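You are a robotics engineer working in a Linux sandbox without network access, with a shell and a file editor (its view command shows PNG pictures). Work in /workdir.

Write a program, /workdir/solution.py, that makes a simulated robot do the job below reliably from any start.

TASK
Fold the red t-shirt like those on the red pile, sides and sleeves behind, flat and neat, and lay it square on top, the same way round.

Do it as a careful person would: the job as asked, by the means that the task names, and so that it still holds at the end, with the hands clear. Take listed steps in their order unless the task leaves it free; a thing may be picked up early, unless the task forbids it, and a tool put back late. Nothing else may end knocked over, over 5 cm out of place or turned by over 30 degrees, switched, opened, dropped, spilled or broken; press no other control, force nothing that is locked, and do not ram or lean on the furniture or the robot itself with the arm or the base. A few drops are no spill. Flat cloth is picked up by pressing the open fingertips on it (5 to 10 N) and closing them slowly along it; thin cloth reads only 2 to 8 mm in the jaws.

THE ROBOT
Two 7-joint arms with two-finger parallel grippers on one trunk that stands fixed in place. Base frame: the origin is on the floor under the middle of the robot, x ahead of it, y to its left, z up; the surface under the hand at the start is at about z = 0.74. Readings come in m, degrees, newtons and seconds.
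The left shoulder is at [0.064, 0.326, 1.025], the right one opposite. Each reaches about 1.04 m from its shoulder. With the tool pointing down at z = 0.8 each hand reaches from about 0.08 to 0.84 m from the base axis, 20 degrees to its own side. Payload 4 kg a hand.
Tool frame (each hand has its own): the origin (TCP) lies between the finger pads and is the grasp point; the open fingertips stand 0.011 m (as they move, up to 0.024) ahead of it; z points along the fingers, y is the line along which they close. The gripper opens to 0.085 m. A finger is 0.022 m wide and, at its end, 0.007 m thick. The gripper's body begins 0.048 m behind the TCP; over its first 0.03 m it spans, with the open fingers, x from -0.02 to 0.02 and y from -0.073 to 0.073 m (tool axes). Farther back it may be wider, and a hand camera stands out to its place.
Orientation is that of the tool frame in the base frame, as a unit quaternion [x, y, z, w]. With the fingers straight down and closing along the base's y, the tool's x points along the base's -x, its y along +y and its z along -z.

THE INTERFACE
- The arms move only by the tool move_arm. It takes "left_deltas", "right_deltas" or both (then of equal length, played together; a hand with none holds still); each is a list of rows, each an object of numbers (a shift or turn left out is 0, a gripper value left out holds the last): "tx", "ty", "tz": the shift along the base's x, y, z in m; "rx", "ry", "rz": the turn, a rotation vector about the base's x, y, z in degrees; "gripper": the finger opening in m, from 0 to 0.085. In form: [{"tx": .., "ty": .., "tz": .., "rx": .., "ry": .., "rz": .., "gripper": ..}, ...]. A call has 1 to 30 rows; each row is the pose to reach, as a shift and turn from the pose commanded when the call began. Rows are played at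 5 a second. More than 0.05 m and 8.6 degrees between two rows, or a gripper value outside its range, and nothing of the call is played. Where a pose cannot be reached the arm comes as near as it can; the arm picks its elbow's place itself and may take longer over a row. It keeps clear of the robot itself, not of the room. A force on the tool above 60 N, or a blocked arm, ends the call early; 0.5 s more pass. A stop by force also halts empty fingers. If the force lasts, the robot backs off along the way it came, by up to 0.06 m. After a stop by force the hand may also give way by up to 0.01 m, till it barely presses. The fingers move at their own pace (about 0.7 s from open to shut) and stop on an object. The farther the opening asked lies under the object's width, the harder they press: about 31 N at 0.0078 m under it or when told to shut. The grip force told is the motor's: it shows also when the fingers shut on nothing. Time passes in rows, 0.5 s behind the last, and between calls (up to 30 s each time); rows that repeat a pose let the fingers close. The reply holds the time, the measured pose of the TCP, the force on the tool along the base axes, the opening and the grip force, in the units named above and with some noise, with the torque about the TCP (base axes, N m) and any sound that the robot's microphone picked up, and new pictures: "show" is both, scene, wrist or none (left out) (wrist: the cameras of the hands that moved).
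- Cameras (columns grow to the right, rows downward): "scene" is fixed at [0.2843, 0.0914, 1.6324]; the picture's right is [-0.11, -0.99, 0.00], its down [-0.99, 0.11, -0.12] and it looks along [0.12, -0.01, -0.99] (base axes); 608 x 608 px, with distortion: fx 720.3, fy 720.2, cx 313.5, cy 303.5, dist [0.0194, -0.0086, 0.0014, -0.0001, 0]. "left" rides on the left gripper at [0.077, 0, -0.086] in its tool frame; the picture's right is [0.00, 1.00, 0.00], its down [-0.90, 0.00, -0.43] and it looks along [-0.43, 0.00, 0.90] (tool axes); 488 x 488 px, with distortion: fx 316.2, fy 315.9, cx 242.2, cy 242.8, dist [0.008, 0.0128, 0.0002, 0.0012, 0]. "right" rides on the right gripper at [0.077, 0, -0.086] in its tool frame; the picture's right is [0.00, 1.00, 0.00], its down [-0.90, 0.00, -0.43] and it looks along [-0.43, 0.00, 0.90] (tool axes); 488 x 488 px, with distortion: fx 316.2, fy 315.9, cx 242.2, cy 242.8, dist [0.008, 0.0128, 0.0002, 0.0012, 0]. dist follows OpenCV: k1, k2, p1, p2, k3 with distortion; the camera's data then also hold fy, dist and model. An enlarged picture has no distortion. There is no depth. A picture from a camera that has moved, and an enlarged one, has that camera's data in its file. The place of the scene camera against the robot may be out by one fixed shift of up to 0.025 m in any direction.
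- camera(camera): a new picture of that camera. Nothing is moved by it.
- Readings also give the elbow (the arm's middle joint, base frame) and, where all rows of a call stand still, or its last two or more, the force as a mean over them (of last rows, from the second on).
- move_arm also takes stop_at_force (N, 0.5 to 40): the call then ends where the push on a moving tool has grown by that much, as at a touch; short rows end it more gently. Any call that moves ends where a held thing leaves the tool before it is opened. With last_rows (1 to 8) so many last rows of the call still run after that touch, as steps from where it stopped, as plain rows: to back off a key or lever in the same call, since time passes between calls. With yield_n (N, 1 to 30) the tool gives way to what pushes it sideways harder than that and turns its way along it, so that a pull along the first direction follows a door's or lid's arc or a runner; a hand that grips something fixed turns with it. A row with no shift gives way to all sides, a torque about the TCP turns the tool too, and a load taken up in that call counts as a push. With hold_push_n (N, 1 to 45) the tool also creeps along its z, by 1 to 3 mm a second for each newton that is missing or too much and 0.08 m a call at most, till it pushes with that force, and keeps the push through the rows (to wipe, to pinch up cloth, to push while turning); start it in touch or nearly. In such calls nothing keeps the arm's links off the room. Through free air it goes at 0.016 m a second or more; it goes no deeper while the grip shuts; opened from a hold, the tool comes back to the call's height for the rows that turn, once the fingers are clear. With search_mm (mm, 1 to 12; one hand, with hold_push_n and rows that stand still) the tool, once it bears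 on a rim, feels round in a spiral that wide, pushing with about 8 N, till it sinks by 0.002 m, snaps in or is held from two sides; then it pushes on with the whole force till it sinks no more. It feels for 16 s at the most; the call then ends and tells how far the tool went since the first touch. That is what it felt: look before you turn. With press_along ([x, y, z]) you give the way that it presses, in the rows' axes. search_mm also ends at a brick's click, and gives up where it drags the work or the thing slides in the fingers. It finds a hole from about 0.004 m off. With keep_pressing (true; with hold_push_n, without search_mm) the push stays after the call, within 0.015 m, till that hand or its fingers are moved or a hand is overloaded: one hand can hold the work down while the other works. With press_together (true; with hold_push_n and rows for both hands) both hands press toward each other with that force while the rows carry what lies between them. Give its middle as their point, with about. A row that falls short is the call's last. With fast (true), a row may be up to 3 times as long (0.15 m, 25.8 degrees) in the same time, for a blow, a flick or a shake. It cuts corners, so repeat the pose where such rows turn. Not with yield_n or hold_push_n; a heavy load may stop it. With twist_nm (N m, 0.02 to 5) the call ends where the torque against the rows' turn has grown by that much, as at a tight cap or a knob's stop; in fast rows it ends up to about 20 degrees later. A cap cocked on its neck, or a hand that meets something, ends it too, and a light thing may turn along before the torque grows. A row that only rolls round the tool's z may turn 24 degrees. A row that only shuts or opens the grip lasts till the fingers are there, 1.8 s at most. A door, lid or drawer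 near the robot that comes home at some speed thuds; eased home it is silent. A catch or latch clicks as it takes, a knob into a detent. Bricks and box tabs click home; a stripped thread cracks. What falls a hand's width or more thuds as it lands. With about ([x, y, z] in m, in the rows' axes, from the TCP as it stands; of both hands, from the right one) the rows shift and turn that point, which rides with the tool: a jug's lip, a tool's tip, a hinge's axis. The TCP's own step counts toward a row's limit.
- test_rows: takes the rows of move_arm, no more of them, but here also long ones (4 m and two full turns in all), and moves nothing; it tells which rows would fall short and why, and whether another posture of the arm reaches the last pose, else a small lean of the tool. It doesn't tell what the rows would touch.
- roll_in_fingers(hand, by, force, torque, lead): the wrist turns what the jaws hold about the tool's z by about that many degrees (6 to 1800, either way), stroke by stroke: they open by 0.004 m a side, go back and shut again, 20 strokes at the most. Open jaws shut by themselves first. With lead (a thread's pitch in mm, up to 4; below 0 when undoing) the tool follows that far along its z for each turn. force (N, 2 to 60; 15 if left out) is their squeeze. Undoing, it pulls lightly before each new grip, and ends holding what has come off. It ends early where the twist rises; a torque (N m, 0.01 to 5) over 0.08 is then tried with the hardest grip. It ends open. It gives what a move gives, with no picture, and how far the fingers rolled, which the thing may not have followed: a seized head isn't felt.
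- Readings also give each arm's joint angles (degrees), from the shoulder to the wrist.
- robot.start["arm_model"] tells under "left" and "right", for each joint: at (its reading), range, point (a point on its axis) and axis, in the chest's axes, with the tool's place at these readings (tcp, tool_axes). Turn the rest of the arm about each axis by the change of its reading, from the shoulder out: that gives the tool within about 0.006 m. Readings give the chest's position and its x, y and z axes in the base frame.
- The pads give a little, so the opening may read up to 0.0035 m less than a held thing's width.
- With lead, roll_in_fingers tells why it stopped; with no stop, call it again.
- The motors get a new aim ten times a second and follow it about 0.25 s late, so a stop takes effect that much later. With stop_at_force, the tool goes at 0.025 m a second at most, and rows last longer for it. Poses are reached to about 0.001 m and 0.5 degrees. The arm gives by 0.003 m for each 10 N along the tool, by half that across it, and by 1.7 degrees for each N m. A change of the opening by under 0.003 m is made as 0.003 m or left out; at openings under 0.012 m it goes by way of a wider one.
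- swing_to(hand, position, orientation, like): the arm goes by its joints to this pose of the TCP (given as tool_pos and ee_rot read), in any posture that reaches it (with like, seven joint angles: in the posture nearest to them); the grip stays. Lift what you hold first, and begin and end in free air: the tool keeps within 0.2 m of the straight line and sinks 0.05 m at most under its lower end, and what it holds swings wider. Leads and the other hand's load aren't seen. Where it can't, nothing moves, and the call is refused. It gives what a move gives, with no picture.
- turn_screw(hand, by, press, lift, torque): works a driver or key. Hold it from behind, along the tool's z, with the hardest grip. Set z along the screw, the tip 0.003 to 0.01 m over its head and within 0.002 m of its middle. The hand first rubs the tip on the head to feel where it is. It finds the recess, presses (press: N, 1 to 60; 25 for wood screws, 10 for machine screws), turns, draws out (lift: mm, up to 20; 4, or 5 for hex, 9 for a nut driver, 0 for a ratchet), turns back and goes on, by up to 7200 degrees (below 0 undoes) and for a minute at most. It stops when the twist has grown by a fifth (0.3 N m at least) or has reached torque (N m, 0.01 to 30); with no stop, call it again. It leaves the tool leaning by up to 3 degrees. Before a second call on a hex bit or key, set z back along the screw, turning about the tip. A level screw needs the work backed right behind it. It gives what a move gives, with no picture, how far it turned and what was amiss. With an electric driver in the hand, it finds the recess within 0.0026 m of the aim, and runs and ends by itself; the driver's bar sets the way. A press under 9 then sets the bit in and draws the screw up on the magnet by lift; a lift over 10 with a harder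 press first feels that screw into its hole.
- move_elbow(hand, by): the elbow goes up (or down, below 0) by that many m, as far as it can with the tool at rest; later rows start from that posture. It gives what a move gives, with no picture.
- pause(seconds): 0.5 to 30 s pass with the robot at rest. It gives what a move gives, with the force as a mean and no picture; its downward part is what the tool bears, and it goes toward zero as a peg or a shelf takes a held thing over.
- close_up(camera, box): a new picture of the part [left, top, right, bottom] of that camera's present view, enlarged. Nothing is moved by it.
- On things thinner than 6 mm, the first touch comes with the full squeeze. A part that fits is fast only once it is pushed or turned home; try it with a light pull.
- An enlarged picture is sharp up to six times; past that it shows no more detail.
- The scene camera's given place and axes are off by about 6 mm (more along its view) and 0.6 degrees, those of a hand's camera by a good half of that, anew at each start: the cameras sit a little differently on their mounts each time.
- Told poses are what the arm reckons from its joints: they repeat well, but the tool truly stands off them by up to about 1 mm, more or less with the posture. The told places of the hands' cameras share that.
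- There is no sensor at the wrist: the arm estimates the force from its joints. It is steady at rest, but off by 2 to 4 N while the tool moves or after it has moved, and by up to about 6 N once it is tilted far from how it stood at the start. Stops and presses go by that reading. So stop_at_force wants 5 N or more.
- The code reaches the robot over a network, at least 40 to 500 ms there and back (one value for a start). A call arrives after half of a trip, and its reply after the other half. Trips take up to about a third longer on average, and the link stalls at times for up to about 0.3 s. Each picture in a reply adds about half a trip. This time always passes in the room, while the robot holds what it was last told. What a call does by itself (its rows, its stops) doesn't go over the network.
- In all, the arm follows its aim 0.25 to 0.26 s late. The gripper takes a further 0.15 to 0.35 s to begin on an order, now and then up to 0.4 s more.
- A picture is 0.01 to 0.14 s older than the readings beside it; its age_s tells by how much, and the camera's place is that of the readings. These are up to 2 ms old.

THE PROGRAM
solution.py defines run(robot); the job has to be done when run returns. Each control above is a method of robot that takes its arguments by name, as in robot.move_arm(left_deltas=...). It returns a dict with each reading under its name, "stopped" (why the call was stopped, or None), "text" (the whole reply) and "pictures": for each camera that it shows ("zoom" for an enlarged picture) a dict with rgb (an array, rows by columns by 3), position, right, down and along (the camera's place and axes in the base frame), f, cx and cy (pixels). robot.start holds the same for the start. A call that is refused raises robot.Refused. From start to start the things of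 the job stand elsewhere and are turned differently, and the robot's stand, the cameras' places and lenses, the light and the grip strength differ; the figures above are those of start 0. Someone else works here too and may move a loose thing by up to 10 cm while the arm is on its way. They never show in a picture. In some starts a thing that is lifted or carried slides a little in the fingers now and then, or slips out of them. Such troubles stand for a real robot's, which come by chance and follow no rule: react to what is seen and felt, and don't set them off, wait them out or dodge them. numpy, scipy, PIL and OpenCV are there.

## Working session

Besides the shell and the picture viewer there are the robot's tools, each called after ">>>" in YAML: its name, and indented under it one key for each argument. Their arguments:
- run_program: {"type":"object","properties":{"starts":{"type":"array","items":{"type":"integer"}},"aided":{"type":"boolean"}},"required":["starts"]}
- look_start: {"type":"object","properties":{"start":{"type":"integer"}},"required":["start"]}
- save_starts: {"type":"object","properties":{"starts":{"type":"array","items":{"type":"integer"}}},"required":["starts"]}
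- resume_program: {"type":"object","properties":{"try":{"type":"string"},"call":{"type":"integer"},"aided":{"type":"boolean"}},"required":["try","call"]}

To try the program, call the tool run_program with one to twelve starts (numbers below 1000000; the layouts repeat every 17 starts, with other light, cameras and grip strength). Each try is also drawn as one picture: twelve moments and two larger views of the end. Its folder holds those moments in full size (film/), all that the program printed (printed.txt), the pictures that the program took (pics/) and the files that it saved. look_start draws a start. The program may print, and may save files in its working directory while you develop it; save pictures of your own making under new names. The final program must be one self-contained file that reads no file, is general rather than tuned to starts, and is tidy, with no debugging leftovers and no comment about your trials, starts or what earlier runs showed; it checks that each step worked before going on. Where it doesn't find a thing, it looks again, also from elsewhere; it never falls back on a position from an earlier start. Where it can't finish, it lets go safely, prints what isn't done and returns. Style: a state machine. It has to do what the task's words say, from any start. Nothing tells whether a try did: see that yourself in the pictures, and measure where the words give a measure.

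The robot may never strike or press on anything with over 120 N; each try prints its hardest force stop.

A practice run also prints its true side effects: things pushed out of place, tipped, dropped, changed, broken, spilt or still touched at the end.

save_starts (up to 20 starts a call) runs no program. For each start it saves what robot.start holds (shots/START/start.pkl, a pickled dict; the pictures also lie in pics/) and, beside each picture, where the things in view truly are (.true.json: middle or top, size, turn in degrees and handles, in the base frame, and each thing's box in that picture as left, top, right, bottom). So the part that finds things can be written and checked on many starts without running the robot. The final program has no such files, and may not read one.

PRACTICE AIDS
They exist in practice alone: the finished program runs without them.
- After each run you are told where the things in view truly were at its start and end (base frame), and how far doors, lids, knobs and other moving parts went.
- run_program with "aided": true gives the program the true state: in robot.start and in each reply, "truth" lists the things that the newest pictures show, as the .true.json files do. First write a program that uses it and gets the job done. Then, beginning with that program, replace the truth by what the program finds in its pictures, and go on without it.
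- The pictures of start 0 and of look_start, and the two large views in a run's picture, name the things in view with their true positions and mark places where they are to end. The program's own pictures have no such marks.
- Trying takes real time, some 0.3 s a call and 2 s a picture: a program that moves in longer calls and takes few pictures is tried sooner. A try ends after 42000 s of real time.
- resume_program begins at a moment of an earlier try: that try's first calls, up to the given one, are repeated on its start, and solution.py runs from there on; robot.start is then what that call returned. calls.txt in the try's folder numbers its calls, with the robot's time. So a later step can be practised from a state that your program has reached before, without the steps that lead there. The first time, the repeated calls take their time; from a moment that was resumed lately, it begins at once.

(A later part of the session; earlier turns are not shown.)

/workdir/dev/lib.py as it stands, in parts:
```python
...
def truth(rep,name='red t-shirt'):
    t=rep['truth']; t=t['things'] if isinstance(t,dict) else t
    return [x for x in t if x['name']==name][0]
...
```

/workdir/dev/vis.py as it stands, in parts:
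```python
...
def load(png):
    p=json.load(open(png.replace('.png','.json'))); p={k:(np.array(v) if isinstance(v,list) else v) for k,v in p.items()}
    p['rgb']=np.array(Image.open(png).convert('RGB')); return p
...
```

```bash
cd /workdir; cat src/e_job.py
```

```text
# ---------------------------------------------------------------- the job

PILE_TOP = 0.039
PACKET_TOP = 0.06
HALF = 0.358                    # from the collar's points to the cross fold
SIDE_FOLD = (0.152, 0.147)      # from the shirt's middle to its left fold, at the collar and at the cross fold
MOST_STEPS = 64
MOST_LAYS = 5

# The way of the left fold over the pile: how far its collar end and its other end are to the left of
# the pile's middle, and how high they are above its top.
HANGING = [(0.2, 0.2, 0.55), (0.15, 0.15, 0.5)]
TO_RIGHT = [(0.08, 0.09, 0.489), (-0.02, -0.01, 0.4), (-0.115, -0.11, 0.3), (-0.15, -0.25, 0.245)]
TO_LEFT = [(0.016, -0.006, 0.122), (0.083, 0.091, 0.05), (0.108, 0.127, 0.025)]


class Job(Bench):
    """The states of the job; each one does its step and names the next."""

    def __init__(self, robot):
        super().__init__(robot)
        self.home = None            # where the pile belongs
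        self.berth = None           # where it stands while the shirt is spread
        self.pile_mark = None       # the place, slant and height of its print
        self.packet_mark = None     # the same for the shirt, once it lies on the pile
        self.print_area = None
        self.first = None           # the hand that the shirt hangs from
        self.by_corner = False      # whether that hand holds one of its corners
        self.fresh = True           # whether the shirt still lies as it was found
        self.laid = None            # how it was laid down last
        self.way = -1               # whether it is to be laid away from the robot (1) or toward it (-1)
        self.piece = None           # where it lies folded in half
        self.turn = 0.0             # how far it is to be turned on the way
        self.offset = 0.0           # how far the middle of the held fold lies from the shirt's, toward the collar
        self.lays = 0
        self.loose_end = None       # the pinch with which the right hand takes the shirt on the pile again

    # ---- finding things

    def survey(self):
        arms = self.arms
        sides = {"left": 0.36, "right": -0.36}
        for hand, y in sides.items():
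            arms.swing(hand, Pose((0.4, y, 1.3), yaw=180, lean=20))
        pictures = []
        for x, lean in ((0.38, 12), (0.62, 35)):
            self.go({h: Pose((x, y, 1.3), 180, OPEN, lean) for h, y in sides.items()}, show="wrist")
            pictures += arms.pictures(HANDS)
        further = [("right", (0.4, -0.8)), ("right", (0.75, -0.7)), ("right", (0.2, -0.8)), ("left", (0.5, 0.0))]
        for _ in range(7):
            view = TopView(pictures, self.level, cell=0.004)
            blobs = view.blobs()
            cut = [blob.centre for blob in blobs[:2] if not blob.whole]
            if len(blobs) >= 2 and not cut:
                pile, shirt = sorted(blobs[:2], key=lambda blob: fit_packet(blob).misfit)
                self.table, left_seen = find_table(view, shirt.centre)
                if left_seen:
                    self.spot = shirt.centre
                    self.measure_pile(fit_packet(pile).centre)
                    return self.make_room
                if self.table:
                    cut = [self.table.point(-0.05, 0.3)]
            if not cut and not further:
                break
            hand, place = ("left" if cut[0][1] > 0 else "right", cut[0]) if cut else further.pop(0)
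            pictures += self.look({hand: np.array(place)})
        raise GiveUp("the table, the shirt and the pile were not all found")

    def look_at_pile(self, centre):
        return self.look({"right": centre}, height=0.45, left=self.aside("left"))

    def measure_pile(self, near):
        pictures = self.look_at_pile(near)
        blobs = TopView(pictures, self.level + 0.03, near - 0.36, near + 0.36, 0.002).blobs(self.table)
        if not blobs:
            raise Missed("the pile is not where it was seen")
        blob = min(blobs, key=lambda blob: norm(blob.centre - near))
        self.pile = self.home = self.berth = fit_packet(blob)
        self.print_area = blob.print_area
        self.pile_mark = self.mark_on_pile(pictures, PILE_TOP)
        if self.pile_mark is None:
            raise Missed("no print is in view on the pile")

    def mark_on_pile(self, pictures, height, place=(-0.02, 0.0)):
        """Where the topmost print on the pile is, in the pile's axes, how it is turned and its height."""
        near = self.pile.point(*place)
        blobs = TopView(pictures, self.level + height, near - 0.3, near + 0.3, 0.002).blobs(self.table)
        mark = blobs[0].mark(near) if blobs else None
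        return mark and (np.array(self.pile.local(mark[0])), wrap(mark[1] - heading(self.pile.side), 180), height)

    def track_pile(self):
        """Finds the pile anew by its topmost print."""
        place, slant, height = self.packet_mark or self.pile_mark
        for aside in (0, -0.12, 0.12):
            mark = self.mark_on_pile(self.look_at_pile(self.pile.point(0, aside)), height, place + [0, aside])
            if mark:
                turned = self.pile.moved(0, mark[1] - slant)
                self.pile = turned.moved(self.pile.point(*mark[0]) - turned.point(*place))
                self.note("pile", self.pile.centre.round(3), round(heading(self.pile.up) - 90, 1))
                return
        raise Missed("no print is in view on the pile")

    def slide_pile(self, goal):
        """Slides the pile to this place, stretch by stretch, and checks where it has got to."""
        for _ in range(4):
            shift = goal - self.pile.centre
            if abs(shift @ self.pile.side) < 0.022:
                break
            way = toward(heading(self.pile.side) + np.clip(wrap(heading(shift) - heading(self.pile.side), 180), -35, 35))
            self.push_pile(way * (shift @ way) / np.ceil(norm(shift) / 0.33), 25 if self.packet_mark else 0)
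            self.track_pile()

    def make_room(self):
        """Slides the pile to the right if it stands where the shirt has to be spread."""
        shift = min(self.pile.centre[1] + 0.27, self.table.length - 0.01 - self.table.local(self.pile.corners())[0].max())
        if shift > 0.12:
            self.slide_pile(self.pile.centre + shift * self.table.along)
            self.berth = self.pile
        return self.take_corner

    # ---- spreading the shirt

    def take_corner(self):
        """One hand takes the corner that stands out most from the crumpled shirt."""
        hand = "left" if self.beyond("left", self.spot, 0.86) == 0 else "right"
        pictures = self.look({hand: self.spot}, height=0.42, **{other(hand): self.aside(other(hand))})
        heap = self.cloth(pictures, self.spot, height=0.006, cell=0.002)
        hidden = heap.view.sample(heap.view.grow(heap.view.seen, -0.015), heap.outline) < 0.5
        tip = heap.sharpest(5 * np.maximum(self.beyond(hand, heap.outline, 0.82) - 0.08, 0) + hidden
                            + (self.table.margin(heap.outline) < 0.01) + (self.pile.distance(heap.outline) < 0.04))
        self.pinch({hand: (*heap.grip_for(tip, 0.032), 0.032)}, thick=0.008)
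        self.first, self.by_corner, self.fresh = hand, self.fresh, False
        return self.take_opposite

    def take_opposite(self):
        """Hangs the shirt from one hand and lays out its lower end; the other hand takes the tip."""
        first, second = self.first, other(self.first)
        plans, tails = [], self.places()
        for angle in range(-45, 46, 15):
            way = toward(heading(self.table.along) + angle) * (-1 if first == "left" else 1)
            start, end = tails - 0.16 * way, tails + 0.54 * way
            cost = (3 * (self.beyond(first, start, 0.81) + self.beyond(first, end, 0.8) + self.beyond(second, tails + 0.12 * way, 0.6))
                    + 4 * sum(np.maximum(gap - self.room(xy), 0) for xy, gap in ((start, 0.06), (tails, 0.14), (end, 0.05)))
                    + 0.1 * norm(tails + 0.2 * way - [0.45, 0]) + 0.002 * abs(angle))
            plans.append((cost.min(), tails[cost.argmin()], way))
        _, tail, way = min(plans, key=lambda plan: plan[0])
        self.spot = tail + 0.2 * way
        hanging, *trailing = (self.carrying(first, tail + run * way, height, -way)
                              for run, height in ((-0.16, 0.812), (-0.06, 0.78), (0.16, 0.68), (0.54, 0.3)))
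        self.go({first: [self.arms.pose[first].raised(0.1 * (self.arms.pos(first)[2] < self.level + 0.3)), hanging]},
                step=[0.05, 0.09], rest=2)
        self.go({first: trailing}, step=[0.04, 0.05, 0.06])
        guess = tail + 0.1 * way
        strip = self.cloth(self.look({second: guess}, height=0.33), guess, reach=0.3)
        self.pinch_tip(second, strip.tip(-way)[0], -way)
        if self.by_corner:
            self.way = -1
            return self.lay_diagonal
        self.release([first])
        self.go({first: self.aside(first)})
        self.first, self.by_corner = second, True
        return self.take_opposite

    def lay_diagonal(self):
        """Held by opposite corners and laid down, the shirt shows its collar and one whole side."""
        self.hang_and_lay(self.way, 0.68, 0.56, reach=0.76, drop=0.07)
        self.laid = "diagonal"
        return self.inspect

    def overview(self, backs=(0.16, -0.16), height=0.003):
        """The whole shirt, from several places above it."""
        pictures = []
        for _ in range(3):
            for back in backs:
                middle = self.spot + back * self.table.back
                pictures += self.look({"left": middle - 0.2 * self.table.along,
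                                       "right": middle + 0.2 * self.table.along}, 0.48)
            shirt = self.cloth(pictures, self.spot, reach=0.65, height=height)
            self.spot = shirt.centre
            if shirt.whole:
                break
        self.arms.settle()
        return shirt

    def sides(self, shirt):
        sides = find_sides(shirt) if shirt.area > 0.12 else []
        return [side for side in sides if side.doubt < (0.014 if side.open_hem else 0.0108)]

    def inspect(self):
        """Looks how the shirt lies, and takes it by what lies open."""
        shirt = self.overview()
        sides = self.sides(shirt)
        face_up = shirt.print_area > 0.0005
        if self.laid == "diagonal" and self.way < 0 and not face_up:
            tips = [shirt.tip(way) for way in (-self.table.along, self.table.along)]
            self.pinch({hand: (tip + 0.02 * inward, inward, 0.04) for hand, (tip, inward, _) in zip(HANDS, tips)}, thick=0.004)
            self.way = 1
            return self.lay_diagonal
        if not sides:
            return self.take_corner
        line = self.half_line(shirt, sides[0].top)
        if line:
            self.take_half_line(*line)
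            return self.fold_in_half
        side = min(sides, key=lambda side: side.doubt + 0.001 * side.top.out @ self.table.back + 0.002 * (not side.open_hem))
        top = side.top
        shoulder = shirt.edge(top.point((0.2, 0.56)), top.up) - 0.024 * top.up
        hem = side.corner + 0.02 * unit(shirt.points[norm(shirt.points - side.corner) < 0.04].mean(0) - side.corner)
        left, right = sorted((hem, shoulder), key=heading, reverse=True)
        self.pinch({"left": (left, right - left, 0.05), "right": (right, left - right, 0.05)})
        self.way = np.sign(top.out @ left_of(right - left)) * (1 if face_up or self.laid == "side" else -1)
        self.laid = "side"
        return self.lay_by_side

    def lay_by_side(self):
        """Held by the shoulder and the hem's corner of one side, the shirt is laid flat, face up."""
        self.hang_and_lay(self.way, 0.62, 0.6)
        return self.inspect

    # ---- the cross fold

    def half_line(self, shirt, top):
        """Where the line of the cross fold meets the shirt's two edges, and the way to the collar;
        None unless the shirt lies flat with its face up."""
        if shirt.area < 0.275 or shirt.print_area < 0.6 * self.print_area:
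            return None
        corners = []
        for sign in (1, -1):
            near = shirt.outline[norm(shirt.outline - top.point((sign * Pattern.HEM[0], 0))) < 0.12]
            if not len(near):
                return None
            corners.append(near[np.argmax(near @ (0.7 * sign * top.out - top.up))])
        neck = top.point((0, Pattern.NECK[1]))
        spine = neck - np.mean(corners, 0)
        up = unit(top.up + unit(spine))
        ends = [shirt.edge(neck - HALF * up, way) for way in (left_of(up), -left_of(up))]
        widths = norm(ends[0] - ends[1]), norm(corners[0] - corners[1])
        bend = wrap(heading(spine) - top.angle)
        self.note("half line", round(norm(spine), 3), round(bend, 1), np.round(widths, 3), np.round(ends, 3).tolist())
        return (ends, up) if 0.63 < norm(spine) < 0.73 and abs(bend) < 8 and min(widths) > 0.39 else None

    @staticmethod
    def over_pile(pile, offset, span, station):
        """The places and heights at which the hands hold the left fold at a station of its way."""
        collar, end, height = station
        middle = pile.point(offset, (collar + end) / 2)
        up = toward(heading(pile.up) + np.degrees(np.arcsin((collar - end) / span)))
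        return [(middle + sign * span / 2 * up, PILE_TOP + height) for sign in (1, -1)]

    def working_place(self):
        """The nearest place to which the pile can be slid so that both hands reach all over it."""
        places = [self.berth.moved(shift * unit(-self.table.along - inward * self.table.back))
                  for shift in (0, *np.arange(0.04, 0.6, 0.01)) for inward in (0, 0.1, 0.2)]

        def cost(pile):
            spare = min(self.arms["left"].spare(self.above(*self.over_pile(pile, -0.025, 0.27, station)[0]))
                        for station in TO_RIGHT)
            return (10 * max(0.008 - spare, 0) + norm(pile.centre - self.berth.centre)
                    + 10 * max(0.04 - self.table.margin(pile.corners()).min(), 0) * (pile is not places[0])
                    + 10 * max(0.29 - self.arms["right"].radius(pile.point(-0.15, 0.14)), 0))
        return min(places, key=cost)

    def plan_half(self, side):
        """Where to lay the shirt folded in half: a frame at the middle of the fold that looks to the
        collar. The left hand holds the shirt's left edge if `side` is 1, its right edge if -1."""
        pile = self.working_place()
        origins = self.places()
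        rim = np.array([(-0.24, 0.3), (-0.24, -0.015), (0.245, -0.015), (0.245, 0.3), (0.08, 0.355), (-0.08, 0.355)])
        plans = []
        for angle in range(-40, 131, 5):
            frames = Frame(origins, toward(heading(self.table.back) + angle))
            cost = 0.0
            for up, radius, weight in ((0, 0.85, 1), (0.33, 0.88, 2)):
                left, right = frames.point(-0.23 * side, up), frames.point(0.23 * side, up)
                cost += weight * (self.beyond("left", left, radius) + self.beyond("right", right, radius) + self.crossing(left, right))
            left, right = frames.point(-0.155, 0.275), frames.point(-0.145, 0.01)
            cost += 2 * (self.beyond("left", left, 0.72) + self.beyond("right", right, 0.72)) + self.crossing(left, right)
            cost += 6 * np.maximum(0.04 - np.minimum(self.table.margin(left), self.table.margin(right)), 0)
            cost += 2 * sum(np.maximum(0.02 - self.table.margin(frames.point(*place)), 0) for place in rim)
            gap = np.min([pile.distance(frames.point(*place)) for place in along_line(*rim, rim[0])[::5]], 0)
            cost += 8 * np.maximum(0.035 - gap, 0) + 0.5 * np.maximum(0.02 - pile.distance(frames.point(0.32, 0.2)), 0)
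            cost += 3 * np.maximum(0.25 - (pile.centre - frames.point(0, 0.18)) @ self.table.along, 0)
            cost += 0.02 * norm(frames.point(0, 0.18) - self.spot) + 0.0001 * abs(angle - 45 * (1 - side))
            plans.append((cost.min(), Frame(origins[cost.argmin()], frames.back)))
        self.note("half plan", round(min(plan[0] for plan in plans), 3))
        return min(plans, key=lambda plan: plan[0])[1]

    def take_half_line(self, ends, up):
        right, left = sorted(ends, key=lambda xy: xy @ self.table.back + 0.5 * heading(xy) / 180)
        along = unit(right - left)
        side = np.sign(left_of(along) @ up)
        self.piece = self.plan_half(side)
        self.turn = wrap(heading(side * self.piece.along) + 90) - wrap(heading(along) + 90)
        places = {}
        for hand, end, sign in (("left", left, 1), ("right", right, -1)):
            stations = [self.piece.point(-sign * side * 0.23, up) for up in (0.33, 0)]
            xy, inward = end + 0.02 * sign * along, sign * along
            places[hand] = xy, inward, 0.05, self.turning_yaw(hand, xy, stations, inward, self.turn)
        self.pinch(places)

    def climb(self, goal, height, stretch):
        """Stations that lift what both hands hold off the table, turn it and take it to this place."""
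        middle, span = self.arms.grasp("left") + self.held() / 2, self.span() + stretch
        steps = ((0, 0, 0.17), (0.12, 0.05, 0.53), (0.35, 0.22, 0.9), (0.6, 0.45, 1), (0.82, 0.72, 1), (1, 1, 1))
        return [self.abreast(middle + way * (goal - middle), toward(heading(self.held()) + share * self.turn), span, lift * height)
                for way, share, lift in steps]

    def fold_in_half(self):
        """Lifts the shirt by the line of its cross fold and lays it down with the collar's half on top."""
        piece = self.piece
        self.laid = None
        self.spot = piece.point(0, 0.18)
        self.go(self.through(*self.climb(piece.point(0, 0.34), 0.415, 0.015)), step=0.06, rest=2)
        along, span = unit(self.held()), self.span()
        self.go(self.through(*(self.abreast(piece.point(0, up), along, span - slack, height) for up, height, slack in
                               ((0.31, 0.335, 0), (0.04, 0.043, 0), (0, 0.018, 0.015)))), step=0.05)
        self.release(HANDS)
        return self.fetch_pile

    def measure_half(self):
        """The shirt folded in half: its outline, and the packet that its side folds will make."""
        shirt = self.overview(backs=(0.06, -0.1), height=0.006)
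        mark = shirt.mark(self.piece.point(0, 0.16))
        if mark is None:
            raise Setback("the shirt folded in half does not show its print")
        up = self.piece.back
        across = np.linspace(-0.17, 0.17, 9)
        for _ in range(2):
            fold = np.array([shirt.edge(mark[0] + side * left_of(up) - 0.08 * up, -up) for side in across])
            slope, foot = np.polyfit(across, fold, 1)
            up = -left_of(unit(slope))
        bow = norm(fold - foot - across[:, None] * slope).max()
        top = Pattern(mark[0] - Pattern.PRINT * up, heading(up), 1).refined(shirt, Pattern.COLLAR)
        neck = top.point((0, Pattern.NECK[1]))
        self.note("half", round(heading(up)), bow.round(3), top.misfit(shirt, Pattern.COLLAR).round(4), np.round([(neck - foot) @ up, (neck - foot) @ left_of(up)], 3),
                  np.round([(shirt.edge(top.point((side, 0.55)), up) - foot) @ up for side in (0.2, 0.14, 0.07, -0.07, -0.14, -0.2)], 3),
                  np.round([norm(shirt.edge(foot + 0.04 * up, way) - foot - 0.04 * up) for way in (left_of(up), -left_of(up))], 3))
        if top.misfit(shirt, Pattern.COLLAR) > 0.006 or bow > 0.018 or abs(norm(neck - foot) - HALF) > 0.026:
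            raise Setback("the cross fold is not neat")
        return shirt, Packet((neck + foot) / 2, unit(neck - foot), self.pile.width, norm(neck - foot))

    # ---- the side folds, made on the pile

    def fetch_pile(self):
        """Slides the pile to where both hands reach over it, if they do not where it stands."""
        self.measure_half()
        before = self.pile.centre
        self.track_pile()
        moved = self.pile.centre - before
        if norm(moved) > 0.04:
            self.home, self.berth = self.home.moved(moved), self.berth.moved(moved)
        self.slide_pile(self.working_place().centre)
        return self.take_side_line

    def take_side_line(self):
        """Takes both ends of the line of the left side's fold, with all the layers."""
        shirt, packet = self.measure_half()
        up = packet.up
        top = shirt.edge(packet.point(0, SIDE_FOLD[0]), up) - 0.045 * up
        bottom = shirt.edge(packet.point(0, SIDE_FOLD[1]), -up) + 0.022 * up
        turn = wrap(heading(self.pile.up) + 10 - heading(top - bottom))
        places = {}
        for hand, xy, sign, opening in (("left", top, 1, 0.075), ("right", bottom, -1, 0.05)):
            stations = [self.pile.point(sign * 0.14, side) for side in (-0.14, 0.14)]
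            places[hand] = xy, sign * (bottom - top), opening, self.turning_yaw(hand, xy, stations, up, turn)
        self.pinch(places, thick=0.006, least={"left": 0.005})
        self.offset = packet.local(self.arms.grasp("left") + self.held() / 2)[0] + 0.007
        self.lays = 0
        return self.lay_on_pile

    def lay_on_pile(self):
        """The shirt hangs from its left fold. Its lower end is laid on the pile to the right and the
        rest back over it to the left, so that both sides end up behind. The left hand keeps its hold."""
        span = self.span()
        self.lays += 1
        self.spot = self.pile.point(0, 0.25)
        self.turn = wrap(heading(self.pile.up) - heading(-self.held()))

        def stations(way, stretch=0.008):
            return [self.between(*self.over_pile(self.pile, self.offset, span + stretch, station)) for station in way]
        side, _, height = HANGING[0]
        self.go(self.through(*self.climb(self.pile.point(self.offset, side), PILE_TOP + height, 0.008)), step=0.06, rest=2)
        self.go(self.through(*stations(HANGING[1:] + TO_RIGHT)), step=0.04)
        self.go(self.through(*stations(TO_LEFT[:-1]), *stations(TO_LEFT[-1:], 0)), step=0.035)
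        self.loose_end = self.arms.grasp("right") + 0.003 * self.pile.side, -self.held(), 0.04, self.arms.pose["right"].yaw
        self.release(["right"], 0.045)
        return self.check_packet

    def check_packet(self):
        """Looks whether the shirt lies neatly on the pile."""
        pile = self.pile
        pictures = self.look({"right": pile.point(-0.03, -0.05)}, height=0.45)
        for side in (-0.02, -0.15):
            pictures += self.look({"right": pile.point(-0.13, side)}, height=0.3)
        self.keep(pictures, pile.centre)
        return self.take_again if self.lays < MOST_LAYS else self.smooth

    def take_again(self):
        """The right hand takes its end of the left fold again, so that the shirt can be laid anew."""
        self.pinch({"right": self.loose_end}, thick=PACKET_TOP + 0.005)
        return self.lay_on_pile

    def smooth(self):
        """Lets go of the shirt and pats its folds flat."""
        pile = self.pile
        self.release(["left"], 0.045)
        self.go({"left": self.aside("left")})
        self.pat([pile.point(*place) for place in ((-0.12, -0.105), (-0.02, -0.105), (0.08, -0.105), (0.09, 0.11), (-0.12, 0.11))], pile.up)
        pictures = self.look_at_pile(pile.centre)
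        self.packet_mark = self.mark_on_pile(pictures, PACKET_TOP)
        for side in (-0.02, -0.15):
            pictures += self.look({"right": pile.point(-0.13, side)}, height=0.3)
        self.keep(pictures, pile.centre)
        if self.packet_mark is None:
            raise GiveUp("the shirt on the pile does not show its print")
        self.note("packet", self.packet_mark[0].round(3), round(self.packet_mark[1], 1))
        return self.return_pile

    def return_pile(self):
        """Slides the pile back to where it stood."""
        self.slide_pile(self.home.centre)
        if norm(self.pile.centre - self.home.centre) > 0.05:
            raise GiveUp("the pile is not back in its place")
        return None

    # ---- the state machine

    def recover(self, state, setback):
        """The state from which to go on after a setback."""
        arms = self.arms
        if isinstance(setback, Missed):
            return state
        self.laid = None
        holding = [hand for hand in HANDS if arms.holds(hand)]
        if len(holding) == 1 and not isinstance(setback, Stuck):
            self.first, self.by_corner = holding[0], self.by_corner and state == self.take_opposite
            free = other(self.first)
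            self.go({free: [arms.pose[free].raised(0.08).but(grip=OPEN), self.aside(free)]})
            return self.take_opposite
        self.put_down()
        if isinstance(setback, Stuck):
            for hand in HANDS:
                arms.swing(hand, self.aside(hand))
        return state if state in (self.survey, self.make_room, self.smooth, self.return_pile) else self.inspect
```

```bash
cd /workdir; cat dev/wrap.py dev/cfg_main.py dev/cfg_dry.py dev/build.sh; cat dev/pk3.py; cat dev/layouts.py; wc -l dev/*.py
```

```text
# ================= development wrapper
import pickle, time, traceback, os
class Tap:
    def __init__(s,robot,n=0):
        s.r=robot; s.start=robot.start; s.Refused=robot.Refused; s.n=n; s.t0=time.time(); s.f=open('log.txt','a'); s.truth=[]; s.last=robot.start; s.job=None
    def log(s,*a): print(*a,file=s.f,flush=True)
    def __getattr__(s,name):
        f=getattr(s.r,name)
        def call(**kw):
            extra=False
            if name=='move_arm' and kw.get('show','none')=='none' and min(s.last['left_width'],s.last['right_width'])<0.02 and FILM: kw['show']='both'
            try: rep=f(**kw)
            except s.Refused as e: s.log('REFUSED',name,e); raise
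            s.n+=1
            if 'left_width' in rep: s.last=rep
            r=s.last; rows=len(kw.get('left_deltas') or kw.get('right_deltas') or [])
            hs=[h for h in HANDS if h+'_deltas' in kw or kw.get('hand')==h]
            s.log(f"{s.n} {rep.get('time_s',0):.1f}s/{time.time()-s.t0:.0f} {name[:4]}{rows}{'F' if 'stop_at_force' in kw else ''}",*[f"{h[0]}{np.round(r[h+'_tool_pos'],4).tolist()} w{r[h+'_width']*1000:.1f} F{r[h+'_contact_force']} g{r[h+'_grip_force']:.0f} J{np.round(r[h+'_joint angles']).astype(int).tolist()}".replace(', ',',') for h in hs],(rep.get('stopped') or '')[:70],*[l[:150] for l in rep.get('text','').split('\n') if 'reach' in l or 'short' in l or 'sound' in l])
            if 'truth' in rep and rep.get('pictures'):
                t=rep['truth']; t=t['things'] if isinstance(t,dict) else t
                s.truth.append((s.n,t))
                for x in t:
                    if x['name']=='red t-shirt': s.log('      T',f"neck{x['neck']} own{x['own_corners']} top{x['top_z']} open{x['lies_open']}".replace(', ',','))
            return rep
        return call
def snapshot(job,state,n):
    d={k:v for k,v in vars(job).items() if k!='arms'}
    a={k:v for k,v in vars(job.arms).items() if k!='robot'}
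    def enc(v):
        if isinstance(v,(Pose,Arm,Frame,Packet,Pattern)): return ('@',type(v).__name__,{k:enc(x) for k,x in vars(v).items()})
        if isinstance(v,dict): return {k:enc(x) for k,x in v.items() if k not in('pictures','truth')}
        if isinstance(v,(Blob,TopView)) or callable(v): return None
        return v
    pickle.dump((enc(d),enc(a),state,n),open(f'state_{n:03d}_{state}.pkl','wb'))
def restore(job,path,tap):
    def dec(v):
        if isinstance(v,tuple) and len(v)==3 and isinstance(v[0],str) and v[0]=='@':
            o=object.__new__(globals()[v[1]]); vars(o).update({k:dec(x) for k,x in v[2].items()}); return o
        if isinstance(v,dict): return {k:dec(x) for k,x in v.items()}
        return v
    d,a,state,n=pickle.load(open(path,'rb'))
    vars(job).update(dec(d)); vars(job.arms).update(dec(a)); tap.n=n
    return state
def dump_view(view,name,marks=(),blob=None):
    im=np.clip(np.dstack([view.grey*(1-view.red*.9),view.grey*(1-view.red*.9),view.grey*(1+2.2*view.red)])*1.15,0,255).astype(np.uint8)
    if blob is not None:
        ij=np.round((blob.outline-view.low)/view.cell).astype(int); im[ij[::3,0],ij[::3,1]]=(255,255,0)
    for m in marks:
        i,j=np.round((np.asarray(m)-view.low)/view.cell).astype(int); cv2.circle(im,(int(j),int(i)),2,(0,255,0),-1)
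    cv2.imwrite(name,im[::-1,::-1])
def run(robot):
    tap=Tap(robot)
    if RESUME:
        tap.start=pickle.load(open('/workdir/shots/0/start.pkl','rb'))
    job=Job(tap); state='survey'
    if RESUME: state=restore(job,RESUME,tap); state=RESUME_STATE or state
    k=int(os.getcwd().split('start')[-1].split('_')[0]) if 'start' in os.getcwd() else 0
    configure(job,k)
    cloth=job.cloth
    def cloth2(pictures,near,*a,**kw):
        pickle.dump((pictures,near,a,kw),open(f'look_{tap.n:03d}.pkl','wb'))
        b=cloth(pictures,near,*a,**kw); return b
    job.cloth=cloth2
    pinch=job.pinch
    def pinch2(places,*a,**kw):
        tap.log('   pinch',{h:(np.round(p[0],3).tolist(),round(heading(p[1]))) for h,p in places.items()},kw); return pinch(places,*a,**kw)
    tension=job.tension
    def tension2():
        t=tension(); tap.log('   tension',round(t,1),'span',round(norm(job.arms.pos('left')-job.arms.pos('right')),3)); return t
    job.tension=tension2
    sides=job.sides
    def sides2(shirt):
        out=sides(shirt); al=find_sides(shirt)
        tap.log('   sides',[(round(1000*float(x.doubt),1),bool(x.open_hem),round(heading(x.top.up)),round(heading(x.top.out))) for x in al[:3]],'print',round(shirt.print_area,4),'area',round(shirt.area,3))
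        return out
    job.sides=sides2
    job.note=lambda *a: tap.log('  ',*a)
    job.keep=lambda pics,c: pickle.dump((pics,c,(),{'height':0.05}),open(f'look_{tap.n:03d}.pkl','wb'))
    lane=job.plan_lane
    def lane2(*a):
        l,t=lane(*a); tap.log('   lane',a,l.corner.round(3),round(heading(l.back)),'travel',round(t,2)); return l,t
    job.plan_lane=lane2
    job.pinch=pinch2
    try:
        count={}
        while state and state!=STOP_AT:
            count[state]=count.get(state,0)+1
            if count[state]>LIMIT.get(state,3): print('too often',state); break
            if tap.last.get('time_s',0)>TMAX and state in('take_corner','take_opposite','lay_diagonal','lay_by_side'): print('too late',state); break
            if state in SPECIAL: SPECIAL[state](job,tap); break
            tap.log('==',state); snapshot(job,state,tap.n)
            try: nxt=getattr(job,state)()
            except Setback as e:
                tap.log('SETBACK',e); print('setback in',state,e)
                if not RECOVER or (state in LATE and not isinstance(e,Missed)): break
                nxt=job.recover(getattr(job,state),e)
            if state=='survey': tap.log('table',job.table.corner.round(3),round(heading(job.table.back),1),round(job.table.depth,3),'pile',job.pile.centre.round(3),round(heading(job.pile.up)-90,1),round(job.pile.width,3),round(job.pile.length,3),'print',round(job.print_area,4),'len',round(job.table.length,2))
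            state=nxt and nxt.__name__
        if state: snapshot(job,state,tap.n)
    except Exception as e:
        tap.log(traceback.format_exc()); print('error in',state,repr(e)[:100])
    pickle.dump(tap.truth,open('truth.pkl','wb'))
RESUME=None; RESUME_STATE=None; STOP_AT=None; RECOVER=True; TMAX=135; LATE=('fetch_pile','take_side_line','lay_on_pile','check_packet','take_again','smooth','return_pile'); FILM=True; SPECIAL={}
LIMIT={'take_corner':3,'lay_by_side':3,'inspect':6,'take_opposite':4,'lay_on_pile':5,'check_packet':5,'take_again':9}
def configure(job,k):
    back=list(TO_LEFT)
    V=[([(0.085,0.022,0.489),(-0.025,-0.088,0.404),(-0.14,-0.203,0.294),(-0.15,-0.235,0.235)],back),
       (list(TO_RIGHT),back),
       ([(0.10,0.12,0.489),(0.03,0.05,0.39),(-0.05,-0.05,0.28),(-0.15,-0.265,0.235)],back),
       ([(0.07,0.07,0.489),(-0.04,-0.04,0.40),(-0.14,-0.15,0.30),(-0.15,-0.20,0.22)],back),
       (list(TO_RIGHT),[(-0.07,-0.11,0.2)]+back)]
    lay=job.lay_on_pile
    def lay_on_pile():
        v=(k+job.lays*(1+k//5%4))%5; job.note('variant',v+1,'span',round(job.span(),3))
        keep=list(TO_RIGHT); TO_RIGHT[:],TO_LEFT[:]=V[v]
        try: return lay()
        finally: TO_RIGHT[:]=keep
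    job.lay_on_pile=lay_on_pile
    again=job.take_again; misses=[]
    def take_again():
        if len(misses)>=3: return job.smooth
        try: return again()
        except Missed: misses.append(1); raise
    job.take_again=take_again
def dry(job,tap):
    arms=job.arms
    def attempt(name,f):
        tap.log('==',name)
        try: f()
        except Setback as e:
            tap.log('SETBACK',e); print(name,e)
            for h in HANDS: arms.swing(h,job.aside(h))
    heap=job.spot.copy(); level=job.level
    def hover(places,thick=0,least=0):
        poses={}; avoid=None
        for hand in sorted(places,key=lambda h:-arms[h].radius(places[h][0])):
            pose=job.pinch_pose(hand,*places[hand],avoid=avoid); avoid=arms[hand].skeleton(pose)
            job.twist[hand]=pose.yaw-heading(places[hand][1]); poses[hand]=pose.raised(0.07).but(grip=0.02)
            tap.log('   hover',hand,round(wrap(job.twist[hand],180)),pose.tilt.round())
        job.go(poses)
    job.pinch=hover
    lane,_=job.plan_lane(1,0.62,0.6,0.85)
    def side():
        job.overview_=None
        c=lane.point(0,-0.35); w=lane.along*np.cos(0.7)-lane.back*np.sin(0.7)*-1
        job.look({'left':c-0.2*lane.along,'right':c+0.2*lane.along},0.48)
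        l,r=c-0.3*lane.along,c+0.3*lane.along
        hover({'left':(l,r-l,0.05),'right':(r,l-r,0.05)})
        job.level=level+0.05
        try: job.hang_and_lay(1,0.62,0.6)
        finally: job.level=level
    attempt('side',side)
    c=lane.point(0,-0.19); job.spot=c
    def views():
        for back in (0.16,-0.16):
            m=job.spot+back*job.table.back; job.look({'left':m-0.2*job.table.along,'right':m+0.2*job.table.along},0.48)
        arms.settle()
    def half():
        views()
        b=toward(heading(lane.back)+3)
        job.take_half_line([c+0.228*b,c-0.228*b],-left_of(b))
        job.level=level+0.07
        try: job.fold_in_half()
        finally: job.level=level
    attempt('half',half)
    goal=job.working_place()
    tap.log('piece',job.piece.corner.round(3),round(heading(job.piece.back)),'work',goal.centre.round(3))
    real=job.pile
    def zlay():
        p=job.piece; job.pile=goal; views()
        class S:
            def edge(s,line,way): return line+(0.15 if way@p.back>0 else 0.185)*way
        job.measure_half=lambda:(S(),Packet(p.point(0,0.17),p.back,0.278,0.368))
        job.take_side_line()
        job.level=level+0.02
        try: job.lay_on_pile()
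        finally: job.level=level
    attempt('zlay',zlay)
    job.pile=real
    def back():
        job.track_pile(job.pile_mark); job.slide_pile(job.home.centre,job.pile_mark,25)
    attempt('back',back)
SPECIAL={'take_corner':dry}; FILM=False
#!/bin/sh
cd /workdir; cat src/[a-e]*.py dev/wrap.py dev/cfg.py > solution.py; python3 -m py_compile solution.py; rm -rf __pycache__
"""usage: pk3.py out.png run_k ...  : every lay of a run in the pile's frame, sorted by variant; last column = after patting"""
import sys; sys.path.insert(0,'/workdir/dev')
from hm import *
def lays(a):
    run='/workdir/runs/'+a.replace('_','_start'); out=[]
    V=re.findall(r'variant (\d+)',open(run+'/log.txt').read())
    S=sorted(glob.glob(f'{run}/state_*_check_packet.pkl'))+sorted(glob.glob(f'{run}/state_*_smooth.pkl'))
    looks=sorted(glob.glob(f'{run}/look_*.pkl'))
    for i,f in enumerate(S):
        d,_,s,n=pickle.load(open(f,'rb')); p=d['pile'][2]; pile=Packet(p['centre'],p['up'],p['width'],p['length'])
        l=[x for x in looks if int(x[-7:-4])>n]
        if l: out.append((i+1,(V[i] if s=='check_packet' and i<len(V) else 'end'),pile,pickle.load(open(l[0],'rb'))[0]))
    return out
if __name__=='__main__':
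    ims=[]; cell=float(os.environ.get('CELL',0.0014))
    for a in sys.argv[2:]:
        L=lays(a); L=sorted(L,key=lambda x:x[1]) if os.environ.get('SORT','1')=='1' else L
        for i,v,pile,pics in L:
            im,px=rortho(pics[:1],pile.centre,pile.up,0.23,0.2,cell,0.796)
            cv2.polylines(im,[np.array([px(q) for q in pile.corners()])],True,(255,255,0),1)
            cv2.putText(im,f'{a} V{v} #{i}',(4,14),0,.5,(0,0,0),3); cv2.putText(im,f'{a} V{v} #{i}',(4,14),0,.5,(255,255,255),1); ims.append(im)
        while len(ims)%6: ims.append(ims[0]*0)
    tile(ims,6,sys.argv[1])
import sys,pickle,glob
exec(open('/workdir/solution.py').read())
class R: start=pickle.load(open('/workdir/shots/0/start.pkl','rb'))
def job_for(k):
    j=Job(R); configure(j,k)
    w=[l for r in('010','008','009') for f in glob.glob(f'/workdir/runs/{r}_start{k}/log.txt') for l in open(f) if l.startswith('table')][0].replace('[',' ').replace(']',' ').split()
    j.table=Table(np.array([float(w[1]),float(w[2])]),toward(float(w[3])),float(w[4]),1.5); j.pile=Packet([float(w[6]),float(w[7])],toward(float(w[8])+90),float(w[9]),float(w[10]))
    j.home=j.berth=j.pile; j.print_area=0.0072; j.note=print
    return j
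    22 dev/cfg.py
    59 dev/cfg_dry.py
    22 dev/cfg_main.py
    16 dev/col.py
    11 dev/e1.py
    26 dev/e2.py
    16 dev/e3.py
   119 dev/fake.py
    29 dev/fit.py
    11 dev/grid.py
    18 dev/grips.py
    13 dev/hf.py
    43 dev/hm.py
     9 dev/layouts.py
    67 dev/lib.py
     3 dev/matplotlib_free.py
    12 dev/mont.py
    22 dev/ortho.py
    19 dev/ov.py
    29 dev/pk.py
    21 dev/pk2.py
    23 dev/pk3.py
    27 dev/skel.py
  1290 dev/solution_010.py
  1393 dev/solution_014.py
  1490 dev/solution_016.py
  1577 dev/solution_018.py
  1490 dev/solution_keep.py
    17 dev/sv.py
    17 dev/t2.py
    11 dev/t_h2.py
    12 dev/t_heap.py
    13 dev/t_pile.py
    17 dev/t_table.py
    20 dev/vis.py
   104 dev/wrap.py
    22 dev/zl.py
  8110 total
```

```bash
cd /workdir; ls runs | grep 018; ls runs/018_start34 | head -80; python3 - <<'E'
import pickle
t=pickle.load(open('/workdir/runs/018_start37/truth.pkl','rb'))
print(t[-1])
E
```

```text
018_start34
018_start35
018_start37
018_start38
018_start39
018_start40
018_start41
018_start42
018_start46
018_start47
018_start48
018_start50
calls.txt
film
film.png
log.txt
look_006.pkl
look_012.pkl
look_013.pkl
look_022.pkl
look_032.pkl
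look_041.pkl
look_046.pkl
look_057.pkl
look_067.pkl
look_077.pkl
look_087.pkl
look_097.pkl
look_113.pkl
pics
printed.txt
solution.py
state_000_survey.pkl
state_005_make_room.pkl
state_005_take_corner.pkl
state_009_take_opposite.pkl
state_016_lay_diagonal.pkl
state_020_inspect.pkl
state_026_lay_by_side.pkl
state_030_inspect.pkl
state_036_fold_in_half.pkl
state_039_fetch_pile.pkl
state_044_take_side_line.pkl
state_050_lay_on_pile.pkl
state_054_check_packet.pkl
state_057_take_again.pkl
state_060_lay_on_pile.pkl
state_064_check_packet.pkl
state_067_take_again.pkl
state_070_lay_on_pile.pkl
state_074_check_packet.pkl
state_077_take_again.pkl
state_080_lay_on_pile.pkl
state_084_check_packet.pkl
state_087_take_again.pkl
state_090_lay_on_pile.pkl
state_094_check_packet.pkl
state_097_smooth.pkl
state_113_return_pile.pkl
state_114_return_pile.pkl
truth.pkl
(115, [{'name': 'red t-shirt', 'centre': [0.527, -0.399, 0.789], 'corners': [[0.693, -0.264, 0.789], [0.364, -0.241, 0.794], [0.357, -0.493, 0.781], [0.694, -0.548, 0.797]], 'top_z': 0.81, 'own_corners': [[0.653, -0.379, 0.783], [0.669, -0.467, 0.783], [0.605, -0.369, 0.78], [0.571, -0.456, 0.792]], 'lies_open': 0.3, 'neck': [0.711, -0.406, 0.781]}, {'name': 'folded red t-shirt', 'centre': [0.53, -0.385, 0.769], 'size': [0.286, 0.372, 0.02], 'yaw': -96.0, 'tilt': 0, 'foot_top_z': [0.76, 0.779]}, {'name': 'folded red t-shirt', 'centre': [0.534, -0.398, 0.749], 'size': [0.286, 0.372, 0.02], 'yaw': -98.0, 'tilt': 0, 'foot_top_z': [0.736, 0.762]}])
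```

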